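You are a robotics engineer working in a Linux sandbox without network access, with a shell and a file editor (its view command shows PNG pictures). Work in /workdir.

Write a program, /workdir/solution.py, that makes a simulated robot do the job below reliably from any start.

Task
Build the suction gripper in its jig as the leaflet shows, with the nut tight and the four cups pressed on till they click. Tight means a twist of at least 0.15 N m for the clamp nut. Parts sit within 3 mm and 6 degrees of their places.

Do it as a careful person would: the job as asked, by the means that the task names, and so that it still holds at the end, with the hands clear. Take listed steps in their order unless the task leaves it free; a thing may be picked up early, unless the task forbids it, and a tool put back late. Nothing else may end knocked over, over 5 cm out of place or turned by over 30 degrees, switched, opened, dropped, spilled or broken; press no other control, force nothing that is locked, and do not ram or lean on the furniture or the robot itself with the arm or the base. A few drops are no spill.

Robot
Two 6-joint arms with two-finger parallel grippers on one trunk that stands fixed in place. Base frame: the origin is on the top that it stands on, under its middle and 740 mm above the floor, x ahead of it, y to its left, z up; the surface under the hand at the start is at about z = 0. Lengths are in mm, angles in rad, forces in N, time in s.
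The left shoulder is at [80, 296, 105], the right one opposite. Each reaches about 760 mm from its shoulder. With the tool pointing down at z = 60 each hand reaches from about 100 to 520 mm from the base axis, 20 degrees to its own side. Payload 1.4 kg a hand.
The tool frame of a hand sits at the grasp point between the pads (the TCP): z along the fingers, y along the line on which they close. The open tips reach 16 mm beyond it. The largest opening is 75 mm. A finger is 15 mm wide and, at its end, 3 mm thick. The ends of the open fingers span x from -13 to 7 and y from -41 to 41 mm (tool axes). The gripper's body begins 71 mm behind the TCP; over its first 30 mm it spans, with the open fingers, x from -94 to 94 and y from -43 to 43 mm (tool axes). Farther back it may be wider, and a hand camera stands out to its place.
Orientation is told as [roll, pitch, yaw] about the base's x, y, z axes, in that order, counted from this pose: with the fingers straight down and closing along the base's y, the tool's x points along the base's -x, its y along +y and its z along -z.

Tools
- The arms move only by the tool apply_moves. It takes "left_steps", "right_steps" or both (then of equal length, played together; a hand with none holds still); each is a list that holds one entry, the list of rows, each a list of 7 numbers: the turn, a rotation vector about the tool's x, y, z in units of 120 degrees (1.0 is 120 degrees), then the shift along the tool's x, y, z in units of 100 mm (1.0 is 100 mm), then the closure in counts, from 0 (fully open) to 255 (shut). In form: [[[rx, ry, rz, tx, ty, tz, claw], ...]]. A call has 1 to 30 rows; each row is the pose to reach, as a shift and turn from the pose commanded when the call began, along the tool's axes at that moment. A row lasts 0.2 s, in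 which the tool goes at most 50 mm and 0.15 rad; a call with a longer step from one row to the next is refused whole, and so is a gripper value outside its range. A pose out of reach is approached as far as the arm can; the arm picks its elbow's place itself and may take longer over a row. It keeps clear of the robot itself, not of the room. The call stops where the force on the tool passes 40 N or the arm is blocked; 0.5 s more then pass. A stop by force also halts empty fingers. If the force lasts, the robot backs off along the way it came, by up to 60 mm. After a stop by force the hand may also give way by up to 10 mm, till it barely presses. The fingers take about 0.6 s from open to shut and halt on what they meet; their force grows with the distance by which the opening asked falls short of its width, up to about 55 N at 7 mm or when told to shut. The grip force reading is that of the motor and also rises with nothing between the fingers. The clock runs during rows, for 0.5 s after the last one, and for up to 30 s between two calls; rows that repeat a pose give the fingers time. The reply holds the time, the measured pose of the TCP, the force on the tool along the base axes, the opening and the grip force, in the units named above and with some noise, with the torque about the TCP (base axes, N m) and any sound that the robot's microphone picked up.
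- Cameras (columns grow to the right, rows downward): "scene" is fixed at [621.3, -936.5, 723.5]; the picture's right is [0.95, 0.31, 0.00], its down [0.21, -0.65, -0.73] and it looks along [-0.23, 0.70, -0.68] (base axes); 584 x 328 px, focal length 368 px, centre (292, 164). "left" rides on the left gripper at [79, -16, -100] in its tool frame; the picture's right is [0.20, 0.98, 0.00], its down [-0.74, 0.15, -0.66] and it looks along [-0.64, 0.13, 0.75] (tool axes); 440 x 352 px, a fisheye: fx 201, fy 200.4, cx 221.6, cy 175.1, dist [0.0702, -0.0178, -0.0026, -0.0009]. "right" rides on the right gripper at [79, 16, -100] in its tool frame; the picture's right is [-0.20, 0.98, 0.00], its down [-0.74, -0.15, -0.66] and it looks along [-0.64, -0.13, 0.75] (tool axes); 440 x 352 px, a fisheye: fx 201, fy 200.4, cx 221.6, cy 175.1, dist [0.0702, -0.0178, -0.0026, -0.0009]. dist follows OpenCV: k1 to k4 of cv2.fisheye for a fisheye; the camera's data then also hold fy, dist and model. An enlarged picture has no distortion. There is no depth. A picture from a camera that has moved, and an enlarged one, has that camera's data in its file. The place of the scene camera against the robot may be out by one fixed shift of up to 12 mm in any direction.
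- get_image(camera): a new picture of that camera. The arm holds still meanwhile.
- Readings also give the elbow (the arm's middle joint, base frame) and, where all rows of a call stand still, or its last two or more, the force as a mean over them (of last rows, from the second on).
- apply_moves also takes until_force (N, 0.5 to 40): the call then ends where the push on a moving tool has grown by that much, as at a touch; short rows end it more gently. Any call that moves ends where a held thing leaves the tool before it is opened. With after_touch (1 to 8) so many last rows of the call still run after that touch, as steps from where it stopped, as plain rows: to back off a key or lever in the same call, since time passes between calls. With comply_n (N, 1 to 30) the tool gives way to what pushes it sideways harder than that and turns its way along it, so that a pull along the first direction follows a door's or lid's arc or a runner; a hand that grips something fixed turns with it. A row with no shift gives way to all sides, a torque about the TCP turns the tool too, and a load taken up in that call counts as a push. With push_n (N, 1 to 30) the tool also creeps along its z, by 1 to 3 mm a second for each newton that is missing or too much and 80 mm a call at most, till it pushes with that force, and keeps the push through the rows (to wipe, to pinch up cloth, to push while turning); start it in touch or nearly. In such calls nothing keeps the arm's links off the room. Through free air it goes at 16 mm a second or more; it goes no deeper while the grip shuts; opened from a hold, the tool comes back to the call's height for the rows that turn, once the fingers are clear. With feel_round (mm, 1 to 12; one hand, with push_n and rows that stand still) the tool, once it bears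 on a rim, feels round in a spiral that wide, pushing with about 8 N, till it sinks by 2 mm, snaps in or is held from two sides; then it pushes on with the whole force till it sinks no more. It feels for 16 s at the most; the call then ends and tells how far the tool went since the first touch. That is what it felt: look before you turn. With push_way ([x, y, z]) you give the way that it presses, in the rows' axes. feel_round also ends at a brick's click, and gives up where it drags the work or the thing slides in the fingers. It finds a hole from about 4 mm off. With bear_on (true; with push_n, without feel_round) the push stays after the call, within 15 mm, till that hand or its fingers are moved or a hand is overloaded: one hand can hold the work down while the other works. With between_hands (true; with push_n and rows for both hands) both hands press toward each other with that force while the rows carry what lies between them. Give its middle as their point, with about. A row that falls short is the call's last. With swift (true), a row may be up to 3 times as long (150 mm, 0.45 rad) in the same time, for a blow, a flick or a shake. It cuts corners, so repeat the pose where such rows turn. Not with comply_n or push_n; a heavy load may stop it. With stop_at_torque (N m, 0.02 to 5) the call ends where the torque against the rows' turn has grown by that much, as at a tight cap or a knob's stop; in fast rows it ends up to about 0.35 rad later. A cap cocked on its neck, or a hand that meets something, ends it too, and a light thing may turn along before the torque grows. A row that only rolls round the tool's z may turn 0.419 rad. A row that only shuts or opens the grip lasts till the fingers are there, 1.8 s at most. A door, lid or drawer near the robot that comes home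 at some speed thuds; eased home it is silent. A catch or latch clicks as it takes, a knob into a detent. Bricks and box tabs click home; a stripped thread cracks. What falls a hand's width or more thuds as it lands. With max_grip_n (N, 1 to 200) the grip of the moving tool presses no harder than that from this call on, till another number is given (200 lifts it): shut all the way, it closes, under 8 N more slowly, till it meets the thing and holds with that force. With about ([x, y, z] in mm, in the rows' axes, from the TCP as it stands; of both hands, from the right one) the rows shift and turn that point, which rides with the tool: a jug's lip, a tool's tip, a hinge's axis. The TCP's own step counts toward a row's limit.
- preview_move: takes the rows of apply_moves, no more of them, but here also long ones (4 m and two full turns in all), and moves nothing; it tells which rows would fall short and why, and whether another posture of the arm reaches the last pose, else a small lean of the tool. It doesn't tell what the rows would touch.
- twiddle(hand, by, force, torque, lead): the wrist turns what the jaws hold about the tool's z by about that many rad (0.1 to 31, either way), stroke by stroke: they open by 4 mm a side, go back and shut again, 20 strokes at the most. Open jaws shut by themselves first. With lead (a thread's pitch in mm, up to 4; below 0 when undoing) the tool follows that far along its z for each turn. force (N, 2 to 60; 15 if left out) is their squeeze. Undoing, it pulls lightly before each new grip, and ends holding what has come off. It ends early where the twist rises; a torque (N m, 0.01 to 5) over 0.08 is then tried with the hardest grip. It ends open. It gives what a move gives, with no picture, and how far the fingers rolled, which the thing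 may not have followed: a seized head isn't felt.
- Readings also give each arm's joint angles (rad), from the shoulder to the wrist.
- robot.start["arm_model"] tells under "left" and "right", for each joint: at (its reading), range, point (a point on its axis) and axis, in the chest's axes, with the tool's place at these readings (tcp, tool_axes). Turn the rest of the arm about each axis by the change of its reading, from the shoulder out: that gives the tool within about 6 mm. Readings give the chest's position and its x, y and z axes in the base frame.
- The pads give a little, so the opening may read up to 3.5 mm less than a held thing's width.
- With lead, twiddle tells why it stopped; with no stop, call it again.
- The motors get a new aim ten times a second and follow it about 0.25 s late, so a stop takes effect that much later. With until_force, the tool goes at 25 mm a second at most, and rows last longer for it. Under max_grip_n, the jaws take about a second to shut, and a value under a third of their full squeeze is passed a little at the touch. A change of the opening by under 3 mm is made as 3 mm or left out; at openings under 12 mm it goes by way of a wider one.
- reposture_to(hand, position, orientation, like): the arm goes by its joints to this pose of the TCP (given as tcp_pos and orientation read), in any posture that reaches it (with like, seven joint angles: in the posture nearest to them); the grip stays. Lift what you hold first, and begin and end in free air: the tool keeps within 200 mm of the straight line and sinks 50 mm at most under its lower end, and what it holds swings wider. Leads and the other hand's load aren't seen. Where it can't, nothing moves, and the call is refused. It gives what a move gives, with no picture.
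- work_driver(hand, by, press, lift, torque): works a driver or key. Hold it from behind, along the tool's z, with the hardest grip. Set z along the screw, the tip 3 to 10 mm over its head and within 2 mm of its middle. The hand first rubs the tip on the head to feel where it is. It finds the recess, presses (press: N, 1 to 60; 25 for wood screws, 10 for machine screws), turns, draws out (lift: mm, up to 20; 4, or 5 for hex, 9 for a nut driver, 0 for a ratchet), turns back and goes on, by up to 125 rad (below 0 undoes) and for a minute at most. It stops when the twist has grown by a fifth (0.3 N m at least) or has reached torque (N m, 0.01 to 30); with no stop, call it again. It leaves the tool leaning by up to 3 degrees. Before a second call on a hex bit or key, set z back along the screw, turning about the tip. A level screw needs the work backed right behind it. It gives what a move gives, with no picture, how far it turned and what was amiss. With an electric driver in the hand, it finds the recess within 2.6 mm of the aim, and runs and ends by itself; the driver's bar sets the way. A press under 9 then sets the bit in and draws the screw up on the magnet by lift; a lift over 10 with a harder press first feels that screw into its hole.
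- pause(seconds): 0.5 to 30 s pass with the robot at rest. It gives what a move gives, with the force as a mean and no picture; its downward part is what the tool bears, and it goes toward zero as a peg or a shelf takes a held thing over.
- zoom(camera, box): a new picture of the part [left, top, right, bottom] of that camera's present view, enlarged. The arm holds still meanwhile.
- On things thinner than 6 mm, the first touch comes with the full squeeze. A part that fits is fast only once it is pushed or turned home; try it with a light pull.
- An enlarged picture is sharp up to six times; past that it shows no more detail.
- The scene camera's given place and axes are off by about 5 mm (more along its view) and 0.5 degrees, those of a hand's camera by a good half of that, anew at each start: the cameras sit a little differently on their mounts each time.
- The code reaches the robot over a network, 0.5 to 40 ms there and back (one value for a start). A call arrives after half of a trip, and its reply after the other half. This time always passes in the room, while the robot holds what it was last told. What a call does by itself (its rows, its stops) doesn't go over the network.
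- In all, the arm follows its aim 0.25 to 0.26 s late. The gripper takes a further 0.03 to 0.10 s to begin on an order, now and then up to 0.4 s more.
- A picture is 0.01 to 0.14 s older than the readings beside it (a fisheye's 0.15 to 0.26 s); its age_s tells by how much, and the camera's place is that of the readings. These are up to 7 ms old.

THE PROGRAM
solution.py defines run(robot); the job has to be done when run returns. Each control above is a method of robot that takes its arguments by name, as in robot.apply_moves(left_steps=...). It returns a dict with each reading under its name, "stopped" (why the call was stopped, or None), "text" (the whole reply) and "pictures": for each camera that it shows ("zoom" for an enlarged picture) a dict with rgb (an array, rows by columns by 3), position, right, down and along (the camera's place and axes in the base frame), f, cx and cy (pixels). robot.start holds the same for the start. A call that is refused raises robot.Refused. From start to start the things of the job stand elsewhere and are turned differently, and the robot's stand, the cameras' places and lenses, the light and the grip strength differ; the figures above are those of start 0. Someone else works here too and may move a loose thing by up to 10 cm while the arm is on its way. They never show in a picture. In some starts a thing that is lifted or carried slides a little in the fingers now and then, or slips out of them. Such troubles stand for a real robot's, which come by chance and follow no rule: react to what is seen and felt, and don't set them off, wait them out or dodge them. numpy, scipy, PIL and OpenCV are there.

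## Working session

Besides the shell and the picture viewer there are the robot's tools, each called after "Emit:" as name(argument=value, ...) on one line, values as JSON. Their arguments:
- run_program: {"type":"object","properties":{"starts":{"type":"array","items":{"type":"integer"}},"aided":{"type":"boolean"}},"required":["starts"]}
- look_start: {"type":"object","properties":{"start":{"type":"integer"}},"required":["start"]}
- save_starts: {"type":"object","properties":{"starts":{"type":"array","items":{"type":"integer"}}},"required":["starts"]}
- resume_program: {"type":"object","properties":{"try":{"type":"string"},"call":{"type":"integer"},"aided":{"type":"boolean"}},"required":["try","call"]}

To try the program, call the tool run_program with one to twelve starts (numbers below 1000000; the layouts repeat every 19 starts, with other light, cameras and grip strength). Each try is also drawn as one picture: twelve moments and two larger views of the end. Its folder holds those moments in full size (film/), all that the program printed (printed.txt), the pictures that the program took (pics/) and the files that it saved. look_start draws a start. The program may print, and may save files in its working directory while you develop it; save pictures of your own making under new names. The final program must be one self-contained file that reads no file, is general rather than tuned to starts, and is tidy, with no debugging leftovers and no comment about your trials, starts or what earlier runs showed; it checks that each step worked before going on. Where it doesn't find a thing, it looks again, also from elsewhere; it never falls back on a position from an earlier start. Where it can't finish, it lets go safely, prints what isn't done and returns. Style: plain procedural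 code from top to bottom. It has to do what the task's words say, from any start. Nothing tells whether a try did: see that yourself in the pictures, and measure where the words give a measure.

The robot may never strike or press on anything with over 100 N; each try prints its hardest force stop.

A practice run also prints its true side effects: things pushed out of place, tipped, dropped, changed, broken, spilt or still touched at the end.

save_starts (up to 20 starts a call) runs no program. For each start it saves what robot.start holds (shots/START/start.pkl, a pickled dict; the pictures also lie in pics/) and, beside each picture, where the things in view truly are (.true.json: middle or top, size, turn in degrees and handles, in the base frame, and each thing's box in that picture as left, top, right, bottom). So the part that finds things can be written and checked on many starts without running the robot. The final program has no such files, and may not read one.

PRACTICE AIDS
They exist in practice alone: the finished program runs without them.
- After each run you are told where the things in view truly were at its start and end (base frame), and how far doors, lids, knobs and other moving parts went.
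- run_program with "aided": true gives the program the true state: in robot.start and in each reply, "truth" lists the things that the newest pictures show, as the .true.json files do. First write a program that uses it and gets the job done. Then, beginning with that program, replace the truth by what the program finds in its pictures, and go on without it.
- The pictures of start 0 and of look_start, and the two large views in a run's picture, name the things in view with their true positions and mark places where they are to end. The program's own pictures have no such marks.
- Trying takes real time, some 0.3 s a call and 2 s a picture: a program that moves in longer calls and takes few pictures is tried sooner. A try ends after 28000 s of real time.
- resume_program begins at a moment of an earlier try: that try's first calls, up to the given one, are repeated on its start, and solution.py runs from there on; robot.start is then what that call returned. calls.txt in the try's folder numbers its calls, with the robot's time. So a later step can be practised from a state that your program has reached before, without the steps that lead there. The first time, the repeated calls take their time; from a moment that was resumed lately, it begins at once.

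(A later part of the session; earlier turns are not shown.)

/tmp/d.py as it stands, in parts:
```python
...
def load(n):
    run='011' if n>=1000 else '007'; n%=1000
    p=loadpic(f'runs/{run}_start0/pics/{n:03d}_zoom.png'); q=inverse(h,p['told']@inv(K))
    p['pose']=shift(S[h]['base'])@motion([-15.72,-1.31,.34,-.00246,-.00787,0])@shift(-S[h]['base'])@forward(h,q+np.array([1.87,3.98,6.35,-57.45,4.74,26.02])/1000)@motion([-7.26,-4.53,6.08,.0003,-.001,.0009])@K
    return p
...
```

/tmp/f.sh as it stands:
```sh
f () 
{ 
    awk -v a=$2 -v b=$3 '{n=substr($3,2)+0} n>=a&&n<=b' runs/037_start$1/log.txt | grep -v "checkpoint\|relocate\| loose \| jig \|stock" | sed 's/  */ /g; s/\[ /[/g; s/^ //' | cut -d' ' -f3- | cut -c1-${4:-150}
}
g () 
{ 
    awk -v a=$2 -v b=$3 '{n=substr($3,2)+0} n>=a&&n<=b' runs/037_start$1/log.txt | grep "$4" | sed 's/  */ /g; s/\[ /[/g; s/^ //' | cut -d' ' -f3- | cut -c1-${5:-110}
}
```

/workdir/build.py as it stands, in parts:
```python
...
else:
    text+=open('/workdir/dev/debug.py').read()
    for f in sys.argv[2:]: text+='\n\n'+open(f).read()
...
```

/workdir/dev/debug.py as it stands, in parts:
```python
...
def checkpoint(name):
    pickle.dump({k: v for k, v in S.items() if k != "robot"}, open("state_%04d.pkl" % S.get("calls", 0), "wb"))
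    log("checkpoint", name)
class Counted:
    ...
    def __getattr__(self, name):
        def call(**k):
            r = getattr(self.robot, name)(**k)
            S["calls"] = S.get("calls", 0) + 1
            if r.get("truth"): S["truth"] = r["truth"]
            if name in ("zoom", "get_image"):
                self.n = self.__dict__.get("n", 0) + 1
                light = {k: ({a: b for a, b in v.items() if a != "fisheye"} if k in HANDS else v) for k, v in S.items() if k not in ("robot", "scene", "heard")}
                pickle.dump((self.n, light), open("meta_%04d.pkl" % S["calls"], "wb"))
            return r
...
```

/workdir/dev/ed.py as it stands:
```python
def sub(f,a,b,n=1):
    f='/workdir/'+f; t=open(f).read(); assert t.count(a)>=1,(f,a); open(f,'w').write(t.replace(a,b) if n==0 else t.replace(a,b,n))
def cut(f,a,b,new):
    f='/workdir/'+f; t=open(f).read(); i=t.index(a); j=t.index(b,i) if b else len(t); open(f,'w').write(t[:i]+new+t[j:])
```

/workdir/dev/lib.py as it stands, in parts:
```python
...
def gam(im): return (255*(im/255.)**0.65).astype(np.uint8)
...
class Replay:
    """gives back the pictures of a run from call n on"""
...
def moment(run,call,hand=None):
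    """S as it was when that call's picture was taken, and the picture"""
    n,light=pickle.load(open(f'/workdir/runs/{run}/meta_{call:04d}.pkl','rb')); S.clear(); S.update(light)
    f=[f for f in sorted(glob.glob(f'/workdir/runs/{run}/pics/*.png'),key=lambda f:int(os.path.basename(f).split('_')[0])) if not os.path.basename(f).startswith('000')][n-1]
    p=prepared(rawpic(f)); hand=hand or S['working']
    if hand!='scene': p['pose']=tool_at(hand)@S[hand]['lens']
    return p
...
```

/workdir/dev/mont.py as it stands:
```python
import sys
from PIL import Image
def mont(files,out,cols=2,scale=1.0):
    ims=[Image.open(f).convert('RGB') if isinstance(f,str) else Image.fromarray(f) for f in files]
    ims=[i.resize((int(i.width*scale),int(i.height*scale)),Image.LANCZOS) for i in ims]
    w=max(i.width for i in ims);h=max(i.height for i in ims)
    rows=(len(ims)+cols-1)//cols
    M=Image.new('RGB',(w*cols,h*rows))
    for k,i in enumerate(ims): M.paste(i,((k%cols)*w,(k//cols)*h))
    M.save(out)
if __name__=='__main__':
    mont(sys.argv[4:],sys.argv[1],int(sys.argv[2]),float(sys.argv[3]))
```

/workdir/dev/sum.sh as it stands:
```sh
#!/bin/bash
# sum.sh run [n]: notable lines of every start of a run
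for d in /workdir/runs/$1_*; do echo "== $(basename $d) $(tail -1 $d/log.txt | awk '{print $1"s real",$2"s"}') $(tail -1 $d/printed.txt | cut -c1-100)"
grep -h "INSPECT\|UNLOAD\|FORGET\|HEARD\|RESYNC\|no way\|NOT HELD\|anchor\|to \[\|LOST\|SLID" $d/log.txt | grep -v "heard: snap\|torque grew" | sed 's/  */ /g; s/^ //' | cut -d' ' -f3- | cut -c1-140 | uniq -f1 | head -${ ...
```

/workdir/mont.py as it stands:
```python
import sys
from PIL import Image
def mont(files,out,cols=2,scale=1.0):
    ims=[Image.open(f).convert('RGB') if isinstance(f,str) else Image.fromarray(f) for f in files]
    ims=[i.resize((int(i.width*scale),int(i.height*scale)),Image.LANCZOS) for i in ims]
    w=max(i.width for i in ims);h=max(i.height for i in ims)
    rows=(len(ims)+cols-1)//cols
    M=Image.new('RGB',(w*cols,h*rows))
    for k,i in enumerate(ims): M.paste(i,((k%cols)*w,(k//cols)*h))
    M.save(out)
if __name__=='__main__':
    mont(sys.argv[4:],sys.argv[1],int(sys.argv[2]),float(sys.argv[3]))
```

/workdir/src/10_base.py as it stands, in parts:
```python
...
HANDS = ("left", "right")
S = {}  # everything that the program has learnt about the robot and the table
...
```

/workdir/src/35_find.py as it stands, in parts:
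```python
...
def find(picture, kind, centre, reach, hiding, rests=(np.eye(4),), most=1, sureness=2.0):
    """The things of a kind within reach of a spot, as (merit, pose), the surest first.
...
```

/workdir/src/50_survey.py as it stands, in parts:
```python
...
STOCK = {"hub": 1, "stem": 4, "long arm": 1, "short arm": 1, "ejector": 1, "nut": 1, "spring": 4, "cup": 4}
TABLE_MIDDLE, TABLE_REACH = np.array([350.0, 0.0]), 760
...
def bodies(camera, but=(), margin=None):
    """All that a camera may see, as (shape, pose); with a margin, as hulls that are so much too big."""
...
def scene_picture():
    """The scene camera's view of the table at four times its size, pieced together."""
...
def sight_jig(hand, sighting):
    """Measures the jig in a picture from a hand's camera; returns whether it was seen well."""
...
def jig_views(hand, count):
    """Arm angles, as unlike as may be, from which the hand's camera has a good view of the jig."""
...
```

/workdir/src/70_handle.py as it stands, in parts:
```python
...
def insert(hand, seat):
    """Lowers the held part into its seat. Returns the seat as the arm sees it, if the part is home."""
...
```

Emit:
run_program(starts=[191,193,196,198,202,205,206,208,197,203,200,207])

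```text
start 191: the program ran to its end; ended at 1244 s after 637 calls; force stops 0; side effects: none; picture: runs/040_start191/film.png
truly, at the start (base frame, mm): square hub middle [433.0, 12.0, 35.0], turned -41.0 degrees; long arm middle [233.0, 181.0, 8.0], turned 146.0 degrees; short arm middle [542.0, -113.0, 11.0], turned 57.0 degrees; vacuum ejector middle [495.0, -273.0, 11.0], turned 164.0 degrees; cup stem middle [32.0, 177.0, 36.0], turned -116.0 degrees; coil spring middle [121.0, -147.0, 12.0], turned -56.0 degrees; cup stem middle [43.0, 82.0, 36.0], turned -29.0 degrees; coil spring middle [113.0, -42.0, 12.0], turned -71.0 degrees; cup stem middle [238.0, 70.0, 36.0], turned 1.0 degrees; coil spring middle [74.0, 43.0, 12.0], turned 64.0 degrees; cup stem middle [398.0, 115.0, 36.0], turned 178.0 degrees; coil spring middle [-21.0, 82.0, 12.0], turned -82.0 degrees; clamp nut middle [648.0, -466.0, 9.0], turned -66.0 degrees; suction cup middle [604.0, -246.0, 16.0], turned -30.0 degrees; suction cup middle [403.0, -358.0, 16.0], turned 66.0 degrees; suction cup middle [574.0, -420.0, 16.0], turned 55.0 degrees
truly, at the end (base frame, mm): square hub middle [329.0, -95.0, 45.0], turned -46.0 degrees; long arm middle [328.0, -96.0, 40.0], turned 135.0 degrees; short arm middle [328.0, -96.0, 43.0], turned 135.0 degrees; vacuum ejector middle [332.0, -99.0, 59.0], turned -45.0 degrees; coil spring middle [371.0, -53.0, 60.0], turned -110.0 degrees; cup stem middle [371.0, -53.0, 46.0], turned -89.0 degrees; coil spring middle [396.0, -163.0, 60.0], turned -118.0 degrees; cup stem middle [396.0, -163.0, 46.0], turned -29.0 degrees; cup stem middle [286.0, -138.0, 46.0], turned 163.0 degrees; coil spring middle [286.0, -138.0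, 60.0], turned 131.0 degrees; clamp nut middle [329.0, -95.0, 79.0], turned -8.0 degrees; suction cup middle [286.0, -138.0, 88.0], turned 0.0 degrees; suction cup middle [371.0, -53.0, 88.0], turned 125.0 degrees; suction cup middle [261.0, -28.0, 88.0], turned 129.0 degrees; suction cup middle [396.0, -163.0, 88.0], turned -122.0 degrees
The gripper is built.

start 193: the program ran to its end; ended at 1393 s after 728 calls; force stops 0; side effects: none; picture: runs/040_start193/film.png
truly, at the start (base frame, mm): square hub middle [158.0, -102.0, 35.0], turned 21.0 degrees; long arm middle [467.0, -12.0, 8.0], turned -90.0 degrees; short arm middle [429.0, -361.0, 11.0], turned 98.0 degrees; vacuum ejector middle [202.0, -389.0, 11.0], turned 91.0 degrees; cup stem middle [442.0, -152.0, 36.0], turned -58.0 degrees; coil spring middle [514.0, 93.0, 12.0], turned -136.0 degrees; cup stem middle [302.0, -33.0, 36.0], turned 92.0 degrees; coil spring middle [266.0, 237.0, 12.0], turned 175.0 degrees; cup stem middle [282.0, 164.0, 36.0], turned 130.0 degrees; coil spring middle [358.0, 291.0, 12.0], turned -63.0 degrees; cup stem middle [218.0, 142.0, 36.0], turned -159.0 degrees; coil spring middle [380.0, -24.0, 12.0], turned -49.0 degrees; clamp nut middle [357.0, -465.0, 9.0], turned -100.0 degrees; suction cup middle [372.0, -534.0, 16.0], turned 8.0 degrees; suction cup middle [114.0, -510.0, 16.0], turned 74.0 degrees; suction cup middle [273.0, -621.0, 16.0], turned -56.0 degrees
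truly, at the end (base frame, mm): square hub middle [315.0, -200.0, 45.0], turned 0.0 degrees; long arm middle [315.0, -200.0, 40.0], turned -90.0 degrees; short arm middle [315.0, -200.0, 43.0], turned 90.0 degrees; vacuum ejector middle [315.0, -205.0, 59.0], turned -91.0 degrees; cup stem middle [315.0, -105.0, 46.0], turned -44.0 degrees; coil spring middle [315.0, -295.0, 60.0], turned -180.0 degrees; cup stem middle [375.0, -200.0, 46.0], turned 60.0 degrees; coil spring middle [315.0, -106.0, 60.0], turned 148.0 degrees; cup stem middle [255.0, -200.0, 46.0], turned 85.0 degrees; coil spring middle [255.0, -200.0, 60.0], turned -147.0 degrees; cup stem middle [315.0, -295.0, 46.0], turned 147.0 degrees; coil spring middle [375.0, -200.0, 60.0], turned -61.0 degrees; clamp nut middle [315.0, -200.0, 79.0], turned -13.0 degrees; suction cup middle [255.0, -200.0, 88.0], turned 52.0 degrees; suction cup middle [375.0, -200.0, 88.0], turned 161.0 degrees; suction cup middle [315.0, -295.0, 88.0], turned 4.0 degrees
The gripper is built.

start 196: the program ran to its end; ended at 1562 s after 828 calls; force stops 0; side effects: none; picture: runs/040_start196/film.png
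truly, at the start (base frame, mm): square hub middle [169.0, 78.0, 35.0], turned 24.0 degrees; long arm middle [361.0, 92.0, 8.0], turned 125.0 degrees; short arm middle [505.0, -227.0, 11.0], turned 136.0 degrees; vacuum ejector middle [446.0, -379.0, 11.0], turned -16.0 degrees; cup stem middle [466.0, -13.0, 36.0], turned -134.0 degrees; coil spring middle [251.0, 76.0, 12.0], turned -173.0 degrees; cup stem middle [214.0, -62.0, 36.0], turned -13.0 degrees; coil spring middle [116.0, -54.0, 12.0], turned -48.0 degrees; cup stem middle [279.0, 229.0, 36.0], turned -150.0 degrees; coil spring middle [186.0, 144.0, 12.0], turned 74.0 degrees; cup stem middle [74.0, 132.0, 36.0], turned 45.0 degrees; coil spring middle [93.0, 11.0, 12.0], turned -92.0 degrees; clamp nut middle [285.0, -252.0, 9.0], turned -107.0 degrees; suction cup middle [768.0, -376.0, 16.0], turned -152.0 degrees; suction cup middle [608.0, -268.0, 16.0], turned -31.0 degrees; suction cup middle [497.0, -312.0, 16.0], turned -43.0 degrees
truly, at the end (base frame, mm): square hub middle [364.0, -131.0, 45.0], turned -46.0 degrees; long arm middle [364.0, -131.0, 40.0], turned 135.0 degrees; short arm middle [364.0, -131.0, 43.0], turned 135.0 degrees; vacuum ejector middle [367.0, -134.0, 59.0], turned -45.0 degrees; cup stem middle [297.0, -64.0, 46.0], turned -120.0 degrees; coil spring middle [297.0, -64.0, 60.0], turned 176.0 degrees; cup stem middle [406.0, -88.0, 46.0], turned -46.0 degrees; cup stem middle [321.0, -173.0, 46.0], turned 178.0 degrees; coil spring middle [321.0, -174.0, 60.0], turned 31.0 degrees; clamp nut middle [364.0, -131.0, 79.0], turned -53.0 degrees; suction cup middle [297.0, -64.0, 88.0], turned -107.0 degrees; suction cup middle [542.0, -211.0, 16.0], turned -19.0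 degrees; suction cup middle [406.0, -88.0, 88.0], turned -14.0 degrees; suction cup middle [431.0, -198.0, 88.0], turned -37.0 degrees
Not done: these parts are not in place: cup

start 198: the program did not end by itself; ended at 19 s after 36 calls; force stops 0; side effects: none; picture: runs/040_start198/film.png
truly, at the start (base frame, mm): square hub middle [112.0, 18.0, 35.0], turned -126.0 degrees; long arm middle [302.0, 68.0, 8.0], turned -25.0 degrees; short arm middle [602.0, -207.0, 11.0], turned -141.0 degrees; vacuum ejector middle [278.0, -434.0, 11.0], turned -86.0 degrees; cup stem middle [294.0, -43.0, 36.0], turned 82.0 degrees; coil spring middle [431.0, -57.0, 12.0], turned -155.0 degrees; cup stem middle [146.0, -114.0, 36.0], turned 66.0 degrees; coil spring middle [167.0, -18.0, 12.0], turned -104.0 degrees; cup stem middle [208.0, -234.0, 36.0], turned 162.0 degrees; coil spring middle [16.0, 72.0, 12.0], turned 46.0 degrees; cup stem middle [289.0, 234.0, 36.0], turned 176.0 degrees; coil spring middle [195.0, 34.0, 12.0], turned 9.0 degrees; suction cup middle [493.0, -81.0, 16.0], turned 101.0 degrees; suction cup middle [473.0, -477.0, 16.0], turned 140.0 degrees; suction cup middle [677.0, -548.0, 16.0], turned 23.0 degrees; suction cup middle [494.0, -320.0, 16.0], turned -13.0 degrees
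truly, at the end (base frame, mm): square hub middle [112.0, 18.0, 35.0], turned -126.0 degrees; long arm middle [302.0, 68.0, 8.0], turned -25.0 degrees; short arm middle [602.0, -207.0, 11.0], turned -141.0 degrees; vacuum ejector middle [278.0, -434.0, 11.0], turned -86.0 degrees; cup stem middle [294.0, -43.0, 36.0], turned 82.0 degrees; coil spring middle [431.0, -57.0, 12.0], turned -155.0 degrees; cup stem middle [146.0, -114.0, 36.0], turned 66.0 degrees; coil spring middle [167.0, -18.0, 12.0], turned -104.0 degrees; coil spring middle [16.0, 72.0, 12.0], turned 46.0 degrees; cup stem middle [289.0, 234.0, 36.0], turned 176.0 degrees; coil spring middle [195.0, 34.0, 12.0], turned 9.0 degrees; clamp nut middle [526.0, -428.0, 9.0], turned 64.0 degrees; suction cup middle [493.0, -81.0, 16.0], turned 101.0 degrees; suction cup middle [473.0, -477.0, 16.0], turned 140.0 degrees; suction cup middle [677.0, -548.0, 16.0], turned 23.0 degrees; suction cup middle [494.0, -320.0, 16.0], turned -13.0 degrees

start 202: the program ran to its end; ended at 1608 s after 804 calls; force stops 0; side effects: none; picture: runs/040_start202/film.png
truly, at the start (base frame, mm): square hub middle [382.0, 89.0, 35.0], turned 33.0 degrees; long arm middle [231.0, 105.0, 8.0], turned -31.0 degrees; short arm middle [590.0, -122.0, 11.0], turned 23.0 degrees; vacuum ejector middle [536.0, -311.0, 11.0], turned 154.0 degrees; cup stem middle [417.0, -3.0, 36.0], turned -96.0 degrees; coil spring middle [267.0, 170.0, 12.0], turned -85.0 degrees; cup stem middle [276.0, 265.0, 36.0], turned 6.0 degrees; coil spring middle [138.0, -17.0, 12.0], turned -85.0 degrees; cup stem middle [103.0, 33.0, 36.0], turned 56.0 degrees; coil spring middle [327.0, 256.0, 12.0], turned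 -71.0 degrees; cup stem middle [198.0, -62.0, 36.0], turned -10.0 degrees; coil spring middle [25.0, 167.0, 12.0], turned 28.0 degrees; clamp nut middle [693.0, -428.0, 9.0], turned -153.0 degrees; suction cup middle [608.0, -358.0, 16.0], turned 128.0 degrees; suction cup middle [636.0, -293.0, 16.0], turned 69.0 degrees; suction cup middle [744.0, -307.0, 16.0], turned 30.0 degrees
truly, at the end (base frame, mm): square hub middle [364.0, -131.0, 45.0], turned 45.0 degrees; long arm middle [364.0, -131.0, 40.0], turned 135.0 degrees; short arm middle [364.0, -131.0, 43.0], turned 135.0 degrees; vacuum ejector middle [367.0, -134.0, 59.0], turned -46.0 degrees; cup stem middle [297.0, -63.0, 46.0], turned 160.0 degrees; coil spring middle [297.0, -64.0, 60.0], turned -107.0 degrees; cup stem middle [321.0, -173.0, 46.0], turned -38.0 degrees; coil spring middle [406.0, -89.0, 60.0], turned -124.0 degrees; coil spring middle [321.0, -173.0, 60.0], turned -139.0 degrees; cup stem middle [406.0, -89.0, 46.0], turned -38.0 degrees; clamp nut middle [364.0, -131.0, 79.0], turned -105.0 degrees; suction cup middle [431.0, -198.0, 88.0], turned 143.0 degrees; suction cup middle [297.0, -63.0, 88.0], turned 114.0 degrees; suction cup middle [744.0, -307.0, 16.0], turned 30.0 degrees; suction cup middle [406.0, -89.0, 88.0], turned 130.0 degrees
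Not done: these parts are not in place: cup

start 205: the program ran to its end; ended at 420 s after 222 calls; force stops 0; side effects: none; picture: runs/040_start205/film.png
truly, at the start (base frame, mm): square hub middle [431.0, 250.0, 35.0], turned -111.0 degrees; long arm middle [408.0, 441.0, 8.0], turned -87.0 degrees; short arm middle [399.0, 114.0, 11.0], turned -171.0 degrees; vacuum ejector middle [396.0, -171.0, 11.0], turned 150.0 degrees; cup stem middle [136.0, 369.0, 36.0], turned -175.0 degrees; coil spring middle [456.0, 526.0, 12.0], turned -17.0 degrees; cup stem middle [201.0, 753.0, 36.0], turned 127.0 degrees; coil spring middle [332.0, 723.0, 12.0], turned -27.0 degrees; cup stem middle [191.0, 571.0, 36.0], turned -20.0 degrees; coil spring middle [269.0, 592.0, 12.0], turned 180.0 degrees; cup stem middle [286.0, 641.0, 36.0], turned -24.0 degrees; coil spring middle [351.0, 448.0, 12.0], turned -10.0 degrees; clamp nut middle [165.0, -117.0, 9.0], turned 162.0 degrees; suction cup middle [69.0, 142.0, 16.0], turned 114.0 degrees; suction cup middle [253.0, -21.0, 16.0], turned -146.0 degrees; suction cup middle [233.0, -201.0, 16.0], turned -84.0 degrees
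truly, at the end (base frame, mm): square hub middle [265.0, 250.0, 45.0], turned -90.0 degrees; long arm middle [408.0, 441.0, 8.0], turned -87.0 degrees; short arm middle [399.0, 114.0, 11.0], turned -171.0 degrees; vacuum ejector middle [396.0, -171.0, 11.0], turned 150.0 degrees; cup stem middle [136.0, 369.0, 36.0], turned -175.0 degrees; coil spring middle [456.0, 526.0, 12.0], turned -17.0 degrees; cup stem middle [265.0, 345.0, 46.0], turned 82.0 degrees; coil spring middle [332.0, 723.0, 12.0], turned -27.0 degrees; coil spring middle [269.0, 592.0, 12.0], turned 180.0 degrees; cup stem middle [265.0, 155.0, 46.0], turned -128.0 degrees; coil spring middle [351.0, 448.0, 12.0], turned -10.0 degrees; clamp nut middle [165.0, -117.0, 9.0], turned 162.0 degrees; suction cup middle [69.0, 142.0, 16.0], turned 114.0 degrees; suction cup middle [233.0, -201.0, 16.0], turned -84.0 degrees; suction cup middle [286.0, -101.0, 16.0], turned 155.0 degrees; assembly jig middle [265.0, 250.0, 12.0], turned -90.0 degrees
Not done: these parts are not in place: stem, long arm, short arm, ejector, nut, spring, spring, spring, spring, cup, cup, cup, cup

start 206: the program did not end by itself; ended at 102 s after 69 calls; force stops 0; side effects: none; picture: runs/040_start206/film.png
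truly, at the start (base frame, mm): square hub middle [160.0, -92.0, 35.0], turned 56.0 degrees; long arm middle [318.0, 100.0, 8.0], turned -39.0 degrees; short arm middle [714.0, -575.0, 11.0], turned 138.0 degrees; vacuum ejector middle [400.0, -359.0, 11.0], turned -129.0 degrees; cup stem middle [514.0, -100.0, 36.0], turned 19.0 degrees; coil spring middle [266.0, -65.0, 12.0], turned 166.0 degrees; cup stem middle [500.0, -56.0, 36.0], turned -22.0 degrees; coil spring middle [205.0, 123.0, 12.0], turned 47.0 degrees; cup stem middle [370.0, 168.0, 36.0], turned 53.0 degrees; coil spring middle [265.0, 259.0, 12.0], turned -168.0 degrees; cup stem middle [79.0, -71.0, 36.0], turned -69.0 degrees; coil spring middle [275.0, 47.0, 12.0], turned -134.0 degrees; clamp nut middle [589.0, -190.0, 9.0], turned -72.0 degrees; suction cup middle [646.0, -237.0, 16.0], turned 173.0 degrees; suction cup middle [610.0, -357.0, 16.0], turned 122.0 degrees; suction cup middle [430.0, -457.0, 16.0], turned -89.0 degrees
truly, at the end (base frame, mm): square hub middle [160.0, -92.0, 35.0], turned 56.0 degrees; long arm middle [318.0, 100.0, 8.0], turned -39.0 degrees; vacuum ejector middle [400.0, -359.0, 11.0], turned -129.0 degrees; cup stem middle [514.0, -100.0, 36.0], turned 19.0 degrees; coil spring middle [266.0, -65.0, 12.0], turned 166.0 degrees; cup stem middle [500.0, -56.0, 36.0], turned -22.0 degrees; coil spring middle [205.0, 123.0, 12.0], turned 47.0 degrees; cup stem middle [370.0, 168.0, 36.0], turned 53.0 degrees; coil spring middle [265.0, 259.0, 12.0], turned -168.0 degrees; cup stem middle [79.0, -71.0, 36.0], turned -69.0 degrees; coil spring middle [275.0, 47.0, 12.0], turned -134.0 degrees; clamp nut middle [589.0, -190.0, 9.0], turned -72.0 degrees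; suction cup middle [646.0, -237.0, 16.0], turned 173.0 degrees; suction cup middle [610.0, -357.0, 16.0], turned 122.0 degrees; suction cup middle [430.0, -457.0, 16.0], turned -89.0 degrees; suction cup middle [549.0, -420.0, 16.0], turned 8.0 degrees

start 208: the program ran to its end; ended at 1039 s after 516 calls; force stops 0; side effects: none; picture: runs/040_start208/film.png
truly, at the start (base frame, mm): square hub middle [216.0, 66.0, 35.0], turned 2.0 degrees; long arm middle [282.0, 237.0, 8.0], turned 137.0 degrees; short arm middle [502.0, -162.0, 11.0], turned 54.0 degrees; vacuum ejector middle [483.0, -343.0, 11.0], turned 57.0 degrees; cup stem middle [215.0, 178.0, 36.0], turned 35.0 degrees; coil spring middle [260.0, -37.0, 12.0], turned -24.0 degrees; cup stem middle [160.0, -216.0, 36.0], turned 19.0 degrees; coil spring middle [315.0, 18.0, 12.0], turned -64.0 degrees; cup stem middle [378.0, -18.0, 36.0], turned 94.0 degrees; coil spring middle [116.0, -135.0, 12.0], turned 111.0 degrees; cup stem middle [397.0, 125.0, 36.0], turned 8.0 degrees; clamp nut middle [616.0, -550.0, 9.0], turned -153.0 degrees; suction cup middle [569.0, -434.0, 16.0], turned -43.0 degrees; suction cup middle [318.0, -433.0, 16.0], turned -44.0 degrees; suction cup middle [519.0, -502.0, 16.0], turned -80.0 degrees; suction cup middle [746.0, -449.0, 16.0], turned 2.0 degrees
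truly, at the end (base frame, mm): square hub middle [364.0, -202.0, 45.0], turned -45.0 degrees; long arm middle [365.0, -202.0, 40.0], turned -45.0 degrees; short arm middle [364.0, -202.0, 43.0], turned 135.0 degrees; vacuum ejector middle [367.0, -205.0, 59.0], turned -46.0 degrees; cup stem middle [297.0, -134.0, 46.0], turned -9.0 degrees; coil spring middle [260.0, -37.0, 12.0], turned -24.0 degrees; cup stem middle [407.0, -159.0, 46.0], turned 32.0 degrees; coil spring middle [315.0, 18.0, 12.0], turned -64.0 degrees; cup stem middle [431.0, -269.0, 46.0], turned 51.0 degrees; coil spring middle [387.0, -179.0, 60.0], turned 96.0 degrees; cup stem middle [322.0, -244.0, 46.0], turned -36.0 degrees; clamp nut middle [364.0, -202.0, 79.0], turned -117.0 degrees; suction cup middle [569.0, -434.0, 16.0], turned -43.0 degrees; suction cup middle [318.0, -433.0, 16.0], turned -44.0 degrees; suction cup middle [519.0, -502.0, 16.0], turned -80.0 degrees; suction cup middle [746.0, -449.0, 16.0], turned 2.0 degrees
Not done: these parts are not in place: spring, spring, spring, spring, cup, cup, cup, cup

start 197: the program ran to its end; ended at 1901 s after 909 calls; force stops 0; side effects: none; picture: runs/040_start197/film.png
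truly, at the start (base frame, mm): square hub middle [265.0, 3.0, 35.0], turned -138.0 degrees; long arm middle [347.0, 30.0, 8.0], turned -44.0 degrees; short arm middle [583.0, -200.0, 11.0], turned -114.0 degrees; vacuum ejector middle [470.0, -363.0, 11.0], turned -35.0 degrees; cup stem middle [183.0, -180.0, 36.0], turned -143.0 degrees; coil spring middle [199.0, 152.0, 12.0], turned -23.0 degrees; cup stem middle [351.0, 83.0, 36.0], turned -66.0 degrees; coil spring middle [137.0, 74.0, 12.0], turned -7.0 degrees; cup stem middle [213.0, 73.0, 36.0], turned 90.0 degrees; coil spring middle [72.0, 132.0, 12.0], turned 66.0 degrees; cup stem middle [83.0, 20.0, 36.0], turned 157.0 degrees; coil spring middle [89.0, -96.0, 12.0], turned -141.0 degrees; clamp nut middle [501.0, -444.0, 9.0], turned 53.0 degrees; suction cup middle [415.0, -405.0, 16.0], turned 143.0 degrees; suction cup middle [610.0, -370.0, 16.0], turned 116.0 degrees; suction cup middle [461.0, -89.0, 16.0], turned -165.0 degrees
truly, at the end (base frame, mm): square hub middle [364.0, -202.0, 45.0], turned -135.0 degrees; long arm middle [364.0, -202.0, 40.0], turned 135.0 degrees; short arm middle [364.0, -202.0, 43.0], turned -45.0 degrees; vacuum ejector middle [367.0, -205.0, 59.0], turned -45.0 degrees; cup stem middle [406.0, -159.0, 46.0], turned -146.0 degrees; coil spring middle [322.0, -245.0, 60.0], turned -81.0 degrees; cup stem middle [322.0, -244.0, 46.0], turned -91.0 degrees; coil spring middle [431.0, -269.0, 60.0], turned -86.0 degrees; cup stem middle [297.0, -135.0, 46.0], turned 58.0 degrees; cup stem middle [431.0, -269.0, 46.0], turned 57.0 degrees; coil spring middle [406.0, -160.0, 60.0], turned 162.0 degrees; clamp nut middle [364.0, -202.0, 79.0], turned 36.0 degrees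; suction cup middle [406.0, -159.0, 88.0], turned 173.0 degrees; suction cup middle [322.0, -244.0, 88.0], turned 146.0 degrees; suction cup middle [431.0, -269.0, 88.0], turned 166.0 degrees; suction cup middle [297.0, -135.0, 88.0], turned 14.0 degrees
The gripper is built.

start 203: the program ran to its end; ended at 988 s after 496 calls; force stops 0; side effects: none; picture: runs/040_start203/film.png
truly, at the start (base frame, mm): square hub middle [442.0, -67.0, 35.0], turned -25.0 degrees; long arm middle [280.0, -332.0, 8.0], turned 133.0 degrees; short arm middle [610.0, -298.0, 11.0], turned 134.0 degrees; vacuum ejector middle [413.0, -422.0, 11.0], turned -133.0 degrees; cup stem middle [370.0, 8.0, 36.0], turned 48.0 degrees; coil spring middle [478.0, -117.0, 12.0], turned 129.0 degrees; cup stem middle [211.0, 175.0, 36.0], turned 42.0 degrees; coil spring middle [321.0, 35.0, 12.0], turned 125.0 degrees; cup stem middle [303.0, -37.0, 36.0], turned -83.0 degrees; coil spring middle [106.0, -94.0, 12.0], turned -150.0 degrees; cup stem middle [248.0, 65.0, 36.0], turned 23.0 degrees; coil spring middle [381.0, -29.0, 12.0], turned -134.0 degrees; clamp nut middle [544.0, -576.0, 9.0], turned -125.0 degrees; suction cup middle [524.0, -164.0, 16.0], turned -170.0 degrees; suction cup middle [515.0, -460.0, 16.0], turned -57.0 degrees; suction cup middle [488.0, -387.0, 16.0], turned -3.0 degrees
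truly, at the end (base frame, mm): square hub middle [364.0, -202.0, 45.0], turned -46.0 degrees; long arm middle [364.0, -202.0, 40.0], turned 135.0 degrees; short arm middle [364.0, -202.0, 43.0], turned 135.0 degrees; vacuum ejector middle [367.0, -205.0, 59.0], turned -45.0 degrees; cup stem middle [297.0, -134.0, 46.0], turned 17.0 degrees; coil spring middle [478.0, -117.0, 12.0], turned 129.0 degrees; cup stem middle [321.0, -244.0, 46.0], turned -19.0 degrees; coil spring middle [321.0, 35.0, 12.0], turned 125.0 degrees; cup stem middle [431.0, -269.0, 46.0], turned -127.0 degrees; coil spring middle [444.0, -268.0, 60.0], turned 141.0 degrees; cup stem middle [406.0, -159.0, 46.0], turned -21.0 degrees; coil spring middle [381.0, -29.0, 12.0], turned -134.0 degrees; clamp nut middle [364.0, -202.0, 79.0], turned -68.0 degrees; suction cup middle [524.0, -164.0, 16.0], turned -170.0 degrees; suction cup middle [515.0, -460.0, 16.0], turned -57.0 degrees; suction cup middle [488.0, -387.0, 16.0], turned -3.0 degrees
Not done: these parts are not in place: spring, spring, spring, spring, cup, cup, cup, cup

start 200: the simulator could not run this start; take another

start 207: the program ran to its end; ended at 1486 s after 724 calls; force stops 0; side effects: none; picture: runs/040_start207/film.png
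truly, at the start (base frame, mm): square hub middle [201.0, -40.0, 35.0], turned 69.0 degrees; long arm middle [324.0, 6.0, 8.0], turned -40.0 degrees; short arm middle [345.0, -442.0, 11.0], turned -107.0 degrees; vacuum ejector middle [487.0, -413.0, 11.0], turned -152.0 degrees; cup stem middle [285.0, -63.0, 36.0], turned -65.0 degrees; coil spring middle [415.0, -3.0, 12.0], turned -96.0 degrees; cup stem middle [127.0, 84.0, 36.0], turned -66.0 degrees; coil spring middle [50.0, 91.0, 12.0], turned 84.0 degrees; cup stem middle [174.0, -241.0, 36.0], turned -29.0 degrees; coil spring middle [260.0, 153.0, 12.0], turned -96.0 degrees; cup stem middle [164.0, 62.0, 36.0], turned 97.0 degrees; coil spring middle [59.0, 144.0, 12.0], turned 60.0 degrees; clamp nut middle [278.0, -323.0, 9.0], turned -50.0 degrees; suction cup middle [604.0, -389.0, 16.0], turned 147.0 degrees; suction cup middle [716.0, -501.0, 16.0], turned 44.0 degrees; suction cup middle [701.0, -382.0, 16.0], turned -10.0 degrees
truly, at the end (base frame, mm): square hub middle [364.0, -202.0, 45.0], turned 45.0 degrees; long arm middle [364.0, -202.0, 40.0], turned -45.0 degrees; short arm middle [364.0, -202.0, 43.0], turned -45.0 degrees; vacuum ejector middle [367.0, -205.0, 59.0], turned -45.0 degrees; coil spring middle [298.0, -135.0, 60.0], turned -23.0 degrees; cup stem middle [322.0, -244.0, 46.0], turned -141.0 degrees; coil spring middle [431.0, -269.0, 60.0], turned -29.0 degrees; cup stem middle [431.0, -269.0, 46.0], turned -10.0 degrees; coil spring middle [322.0, -245.0, 60.0], turned -173.0 degrees; clamp nut middle [364.0, -202.0, 79.0], turned 18.0 degrees; suction cup middle [431.0, -269.0, 88.0], turned 163.0 degrees; suction cup middle [322.0, -244.0, 88.0], turned 59.0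 degrees; suction cup middle [297.0, -135.0, 88.0], turned 38.0 degrees; suction cup middle [407.0, -159.0, 88.0], turned 140.0 degrees
The gripper is built.
```

```bash
cd /workdir; tail -4 runs/040_start198/printed.txt | cut -c1-200; tail -4 runs/040_start206/printed.txt | cut -c1-200; sed -i 's/runs\/037_start/runs\/${R}_start/' /tmp/f.sh; cp /tmp/f.sh dev/f.sh; bash dev/sum.sh 040 9
```

```text
== 040_start191 1793s real 1239s The gripper is built.
#171 plan stem [ 33.05 169.54] left cost 6.5 tilt 12 to [149.46 119.46]
#309 plan nut [ 646.38 -477. ] right cost 6.7 tilt 35 to [222.01 63.86]
#497 no way right [0.93 0.44 1.36 1.31 0.01 0.09] [1.72 0.62 1.02 1.45 0.02 0.65]
#497 no way right [0.93 0.44 1.36 1.31 0.01 0.09] [1.7 0.58 1.09 1.42 0.02 0.9 ]
== 040_start193 1879s real 1389s The gripper is built.
#558 plan spring [366.49 296.23] left cost 5.4 tilt 12 to [269.21 -6.63]
#598 plan cup [ 160.23 -308.76] right cost 5.5 tilt 12 to [ 319.73 -464.5 ]
== 040_start196 2015s real 1555s Not done: these parts are not in place: cup
#660 NOT HELD 0.0
#665 FORGET cup [ 615.83 -280.98 1.71]
#700 plan cup [ 763.14 -390.2 ] right cost 8.1 tilt 58 to [287.27 117.39]
== 040_start197 2397s real 1896s The gripper is built.
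#366 UNLOAD stem 8.6
#369 RESYNC None [ -2.84 -28.98 -49.77 87.5 -0.51 2.92]
#372 RESYNC None [ -2.58 -48.25 -49.74 81.63 -0.31 1.95]
#464 HEARD stopped in row 5 (right hand): the held thing left the tool; the commanded pose is now the measured one
#465 UNLOAD long arm 0.0
#466 FORGET long arm [376.59 15.56 190.19]
== 040_start198 74s real 18s 
== 040_start202 2034s real 1596s Not done: these parts are not in place: cup
#67 anchor [ 2.84 -22.31 0. 0. 0. -29.8 ] [ 358.51 -122.06 0. ]
#206 UNLOAD hub 13.0
#319 FORGET stem [436.97 -4.91 0. ]
#359 FORGET long arm [246.38 106.15 0. ]
#389 plan short arm [ 608.98 -126.14] left cost inf tilt 0 to [314.46 104.87]
#392 plan short arm [ 584.93 -109.11] left cost 11.3 tilt 48 to [ 245.42 -221.03]
#470 plan nut [ 696.87 -415.62] right cost 7.2 tilt 45 to [ 470.63 -372.17]
#609 plan spring [ 39.39 169.19] left cost 9.2 tilt 24 to [132.8 72.36]
#614 FORGET spring [ 39.39 169.19 0. ]
== 040_start203 1592s real 983s Not done: these parts are not in place: spring, spring, spring, spring, cup, cup, cup, cup
#122 HEARD the left forearm leant on something, up to 5 N
#158 HEARD the left forearm leant on something, up to 8 N
#342 plan nut [ 544.9 -588.94] right cost 6.0 tilt 35 to [ 401.27 -450.04]
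#495 INSPECT FAILED None
#495 FORGET spring [ 432.51 -281.01 48.5 ]
== 040_start205 582s real 416s Not done: these parts are not in place: stem, long arm, short arm, ejector, nut, spring, spring, spr
== 040_start206 175s real 99s 
== 040_start207 2168s real 1481s The gripper is built.
#234 NOT HELD 0.0
#641 UNLOAD cup 38.0
#676 plan cup [ 730.37 -504.88] right cost 6.3 tilt 52 to [367.41 24.96]
== 040_start208 1569s real 1035s Not done: these parts are not in place: spring, spring, spring, spring, cup, cup, cup, cup
#262 plan long arm [269.66 248.29] left cost 7.4 tilt 12 to [191.61 3.23]
#357 plan nut [ 603.73 -537.86] right cost 6.8 tilt 45 to [ 425.55 -431.12]
#515 INSPECT FAILED None
#515 FORGET spring [ 393.34 -148.04 48.5 ]
```

```bash
cd /workdir && for s in 198 206; do cat runs/040_start$s/printed.txt | tail -3; ls runs/040_start$s | grep -v "^meta\|^v0" | tr '\n' ' '; tail -3 runs/040_start$s/calls.txt; tail -4 runs/040_start$s/log.txt | sed 's/  */ /g' | cut -c1-220; done
```

```text
calls.txt data.pkl film film.png log.txt pics printed.txt solution.py 34 19.1 s zoom
35 19.1 s zoom
36 19.2 s zoom
 71 18 #36 add cup [ 673.64 -536.52 0. ] -2.348665930312875e-07
 71 18 #36 add cup [ 488.25 -309.48 0. ] -1.29200180108775e-06
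 71 18 #36 add cup [485.89 -70.31 0. ] -4.559755695686443e-07
 74 18 #36 stock scene hub [(0.31, 0.59, 371, 72)]
calls.txt data.pkl film film.png log.txt pics printed.txt solution.py 67 99.3 s zoom
68 102.1 s apply_moves
69 102.1 s zoom
 163 88 #61 sight jig right 1.0 246 270 [ 1.27 0.47 -0.24 0.14 3.62 3.08] [0.09 0.15 0.25 2.96 2.52 1.45]
 168 94 #63 sight jig right 1.0 311 273 [-1.78 1.81 -0.7 5.5 3.25 3.53] [0.13 0.22 0.22 1.99 1.88 1.39]
 172 96 #65 sight jig right 1.0 258 286 [ 0.04 0.33 -0.34 1.98 -1.63 1.16] [0.08 0.17 0.19 2.03 1.57 1.2 ]
 175 99 #67 sight jig right 0.97 228 302 [ 0.2 0.73 -0.57 1.58 0.13 -2.27] [0.12 0.14 0.22 2.7 3.07 1.62]
```

```bash
cd /workdir && free -m | head -2; cat > /tmp/t6.py <<'EOF'
exec(open('/workdir/dev/lib.py').read())
import resource
def mem(): return resource.getrusage(resource.RUSAGE_SELF).ru_maxrss//1024
p=moment('040_start206',69,'right'); print(mem()); t=time.time()
print(sight_jig('right',dict(q=S['right']['q'],picture=p)),time.time()-t,mem())
S['scene']=None
v=jig_views('right',10); print(mem(),time.time()-t)
EOF
python3 /tmp/t6.py; ls -la runs/040_start206/meta_0069.pkl runs/040_start206/pics | tail -3; df -h /workdir /tmp | tail -2; du -sh runs; grep -h "" runs/040_start198/log.txt | sed 's/  */ /g' | cut -c1-130 | grep -v add | tail -22
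```

```text
               total        used        free      shared  buff/cache   available
Mem:            3984         376        2671          13        1180        3607
-rw-r--r-- 1 agent agent 206373 Jan  1  1970 081_zoom.png
-rw-r--r-- 1 agent agent    196 Jan  1  1970 083_zoom.json
-rw-r--r-- 1 agent agent 204447 Jan  1  1970 083_zoom.png
/dev/vda        252G   41G   42G  50% /
/dev/vda        252G   41G   42G  50% /
38G	runs
 19 9 #19 jig scene [(np.float64(1.0), np.float32(0.5919444)), (np.float64(0.242914979757085), np.float32(0.28494883))]
 33 9 #19 leaflet 0.47741794182082353 [0.48 0.45 0.44 0.44 0.43 0.42 0.4 0.4 0.4 0.39 0.38 0.38 0.38 0.37 0.37 0.35 0.34 0.21 0.17
 61 18 #36 leaflet 0.997770424218888 [1. 0.99 0.8 0.8 0.8 0.78 0.49 0.45 0.45 0.44 0.44 0.44 0.41 0.4 0.36 0.36 0.36 0.27 0.27 0.1
 65 18 #36 stock scene stem [(0.98, 0.85, 288, -33), (0.95, 0.88, 140, -105)]
 67 18 #36 stock scene long arm []
 68 18 #36 stock scene short arm [(1.0, 0.75, 597, -195)]
 69 18 #36 stock scene nut [(1.0, 0.85, 522, -417)]
 71 18 #36 stock scene cup [(0.99, 0.89, 674, -537), (0.99, 0.91, 488, -309), (0.96, 0.89, 486, -70)]
 74 18 #36 stock scene hub [(0.31, 0.59, 371, 72)]Traceback (most recent call last):
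  File "/tmp/t6.py", line 4, in <module>
    p=moment('040_start206',69,'right'); print(mem()); t=time.time()
  File "<string>", line 61, in moment
EOFError: Ran out of input
```

```bash
cd /workdir && du -sm runs/040_* | tr '\n' ' '; ls -la runs/040_start206/meta_00[5-6]* | awk '{print $5,$9}' | tail -5; ls -la runs/040_start198/ | awk '{print $5,$9}' | tail -8;  ls -laS runs/040_start191 | head -8 | awk '{print $5,$9}'; ls runs/040_start191/state* | wc -l
```

```text
1802	runs/040_start191 1817	runs/040_start193 1850	runs/040_start196 1984	runs/040_start197 24	runs/040_start198 1994	runs/040_start202 1514	runs/040_start203 1155	runs/040_start205 918	runs/040_start206 1924	runs/040_start207 1484	runs/040_start208 64291325 runs/040_start206/meta_0061.pkl
69519935 runs/040_start206/meta_0063.pkl
74748544 runs/040_start206/meta_0065.pkl
79977154 runs/040_start206/meta_0067.pkl
69333579 runs/040_start206/meta_0069.pkl
770305 meta_0032.pkl
770305 meta_0033.pkl
770305 meta_0034.pkl
770305 meta_0035.pkl
770305 meta_0036.pkl
4096 pics
0 printed.txt
107960 solution.py
 
85205988 meta_0068.pkl
79977376 meta_0066.pkl
74748762 meta_0064.pkl
69520150 meta_0062.pkl
64291536 meta_0060.pkl
59062923 meta_0058.pkl
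53834310 meta_0055.pkl
55
```

```bash
cd /workdir && python3 - <<'EOF'
import sys; sys.path.insert(0,'/workdir/dev')
from ed import *
sub('dev/debug.py','''{a: b for a, b in v.items() if a != "fisheye"}''','''{a: (b if a != "sightings" else [{c: d for c, d in s.items() if c != "picture"} for s in b]) for a, b in v.items() if a != "fisheye"}''')
sub('dev/debug.py','''if k not in ("robot", "scene", "heard")}''','''if k not in ("robot", "scene", "heard", "overview")}''')
sub('dev/debug.py','''    pickle.dump({k: v for k, v in S.items() if k != "robot"}, open("state_%04d.pkl" % S.get("calls", 0), "wb"))''','''    bare = lambda p: {k: v for k, v in p.items() if k not in ("rgb", "balanced", "planes", "tints")}
    keep = {k: (dict(v, fisheye=bare(v["fisheye"])) if k in HANDS else bare(v) if k == "scene" else v) for k, v in S.items() if k != "robot"}
    pickle.dump(keep, open("state_%04d.pkl" % S.get("calls", 0), "wb"))''')
EOF
cat > /tmp/slim.py <<'EOF'
import glob,os,pickle
for f in glob.glob('/workdir/runs/0[0-4]*/meta_*.pkl'):
    if os.path.getsize(f)>3e6: os.remove(f)
for f in glob.glob('/workdir/runs/0[0-2]*/state_*.pkl')+glob.glob('/workdir/runs/03[0-6]*/state_*.pkl'): os.remove(f)
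EOF
python3 /tmp/slim.py; du -sh runs
cat > /tmp/t6.py <<'EOF'
exec(open('/workdir/dev/lib.py').read())
import resource
def mem(): return resource.getrusage(resource.RUSAGE_SELF).ru_maxrss//1024
run='040_start198'
n,light=pickle.load(open(f'/workdir/runs/{run}/meta_0036.pkl','rb')); S.update(light)
fs=sorted(glob.glob(f'/workdir/runs/{run}/pics/*.png')); sc=[f for f in fs if 'scene' in f]; print([os.path.basename(f) for f in sc],len(fs))
S['robot']=Replay(run,int(os.path.basename(sc[-1]).split('_')[0]))
p=scene_picture(); print(mem())
for k in ('hub','ejector','spring'):
    t=time.time(); f=find(p,k,TABLE_MIDDLE,TABLE_REACH,bodies('scene',margin=2),most=STOCK[k],sureness=3); print(k,[(round(a,2),round(float(b),2),T[:2,3].round()) for a,b,T in f],mem(),time.time()-t)
cv2.imwrite('/tmp/m.png',cv2.resize(gam(p['rgb'].clip(0,255)),None,fx=.5,fy=.5,interpolation=cv2.INTER_AREA)[...,::-1])
EOF
python3 /tmp/t6.py
```

```text
14G	runs
['000_scene.png', '006_scene.png', '024_scene.png'] 33
221
hub [(np.float64(0.38), 0.36, array([473.,  64.])), (np.float64(0.31), 0.59, array([371.,  72.])), (np.float64(0.21), 0.28, array([602., -74.])), (np.float64(0.09), 0.79, array([ 775., -169.])), (np.float64(0.07), 0.34, array([ 679., -546.]))] 367 1.6705403327941895
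ejector [(np.float64(0.33), 0.47, array([437.,  94.])), (np.float64(0.19), 0.46, array([ 765., -128.])), (np.float64(0.18), 0.45, array([ 766., -214.]))] 381 2.6890456676483154
spring [(np.float32(1.19), 0.38, array([161.,  -8.])), (np.float32(1.15), 0.38, array([10., 81.])), (np.float32(1.09), 0.39, array([427., -46.])), (np.float32(0.5), 0.36, array([941.,  28.])), (np.float32(0.45), 0.4, array([296.,  60.])), (np.float32(0.38), 0.47, array([327., -30.])), (np.float32(0.36), 0.32, array([ 114., -548.])), (np.float32(0.34), 0.42, array([748.,   1.])), (np.float32(0.32), 0.4, array([ 170., -107.])), (np.float32(0.29), 0.26, array([115.,  -2.])), (np.float32(0.22), 0.44, array([804., 133.])), (np.float32(0.19), 0.49, array([-74., 277.])), (np.float32(0.18), 0.37, array([126., 119.]))] 381 2.837967872619629
```

```bash
cd /workdir && source dev/f.sh; R=040; f 203 468 496 110 | tail -24; f 208 490 516 110 | tail -22; python3 dev/mont.py /tmp/m.png 4 0.7 $(ls runs/040_start203/v0*spring.jpg | tail -6 | head -4) $(ls runs/040_start208/v0*spring.jpg | tail -6 | head -4)
```

```text
#470 settle [36.2, 36.8, 36.0, 35.8, 36.1] [1.72 0.96 -8.75 20. 1.39 3.87]
#471 in hand 0.74 [-0.06 0.02 -0.03 0.01 0.06 -0.01] 650
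#471 miss 35.85
#476 settle [36.4, 37.5, 36.3, 35.4, 37.8] [2.2 -1.8 -2.16 20. 2.37 2.54]
#477 in hand 0.74 [-0.05 0.03 -0.03 -0.01 0.06 -0.02] 631
#477 miss 38.09
#482 settle [34.5, 37.6, 35.0, 34.5, 35.2] [1.9 3.89 -11.31 20. 1.35 1.68]
#483 in hand 0.76 [-0.04 0.02 -0.02 -0. 0.04 -0.01] 656
#483 miss 34.97
#483 hover [-15.39 -31.15 30.23 -136.41 66.6 -2.2 ] [-3.8 -0.4 -2.6]
#484 sunk [-15.74 -30.92 26.79 -129.29 62.59 -3.99] [3. -0.1 0. ]
#486 down [-7.19 -12.86 -0.81 -56.25 26.33 -3.86] [11.8 -0.1 5.9]
#490 inspect spring 0.39 [-0.04 -0.9 1.04 -0.21 0.51 0.05]
#492 inspect spring 0.33 [-0.58 -0.4 0.99 -0.62 -0.12 -0.14]
#494 inspect spring 0.46 [-0.01 -0.75 0.81 0.33 0.83 -0.08]
#495 INSPECT FAILED None
#495 FORGET spring [432.51 -281.01 48.5 ]
#490 settle [0.6, 0.6, 0.6] [2.32 2.34 -1.74 3.4 4.14 2.54]
#491 in hand 0.71 [-0.01 0. 0.01 -0.03 -0.11 -0. ] 978
#491 miss 1.1
#495 settle [0.6, 1.1, 0.7, 0.6] [1.94 0.15 2.7 0.52 2.69 2.7 ]
#496 in hand 0.74 [-0.01 0. 0.01 -0.05 -0.14 -0. ] 964
#496 miss 0.5
#496 hover [-0.26 0.1 36.82 -12.8 -4.38 0.25] [2.1 0.3 -0.2]
#497 sunk [-0.96 0.64 28.05 10.21 4.45 -1.79] [4.1 1.5 1.9]
#499 down [-0.49 0.79 24.72 -37.39 -15.58 -0.62] [0.3 -0.6 12. ]
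#500 wiggled [-1.25 1.01 25.23 -36.19 -13.67 -3.56] [-0.5 -0.8 6.3]
#501 wiggled [-2.64 1.61 25.56 -34.5 -5.86 -3.82] [-1.3 0.3 5. ]
#502 wiggled [-7.34 4.17 18.22 -11.38 18.08 -2.78] [-2.7 -0.9 1.1]
#503 wiggled [-11.98 6.81 11.89 11.76 46.48 0.62] [-1.2 -0.8 1.6]
#504 wiggled [-16.25 10.66 7.63 36.41 73.55 1.42] [-0.6 -0.8 2.5]
#505 wiggled [-19.1 15.23 3.93 62.98 87.79 0.13] [-3.8 -1.3 2.2]
#506 wiggled [-19.68 16.59 -1.27 79.02 95.97 -3.41] [-4.3 -0.9 -0.1]
#510 inspect spring 0.31 [0.11 -0.38 0.89 0.6 0.34 -0.04]
#512 inspect spring 0.26 [0.07 -0.5 1.17 0.83 0.48 -0.02]
#514 inspect spring 0.25 [0.68 -0.14 0.53 -0.52 -0.28 0.04]
#515 INSPECT FAILED None
#515 FORGET spring [393.34 -148.04 48.5 ]
```

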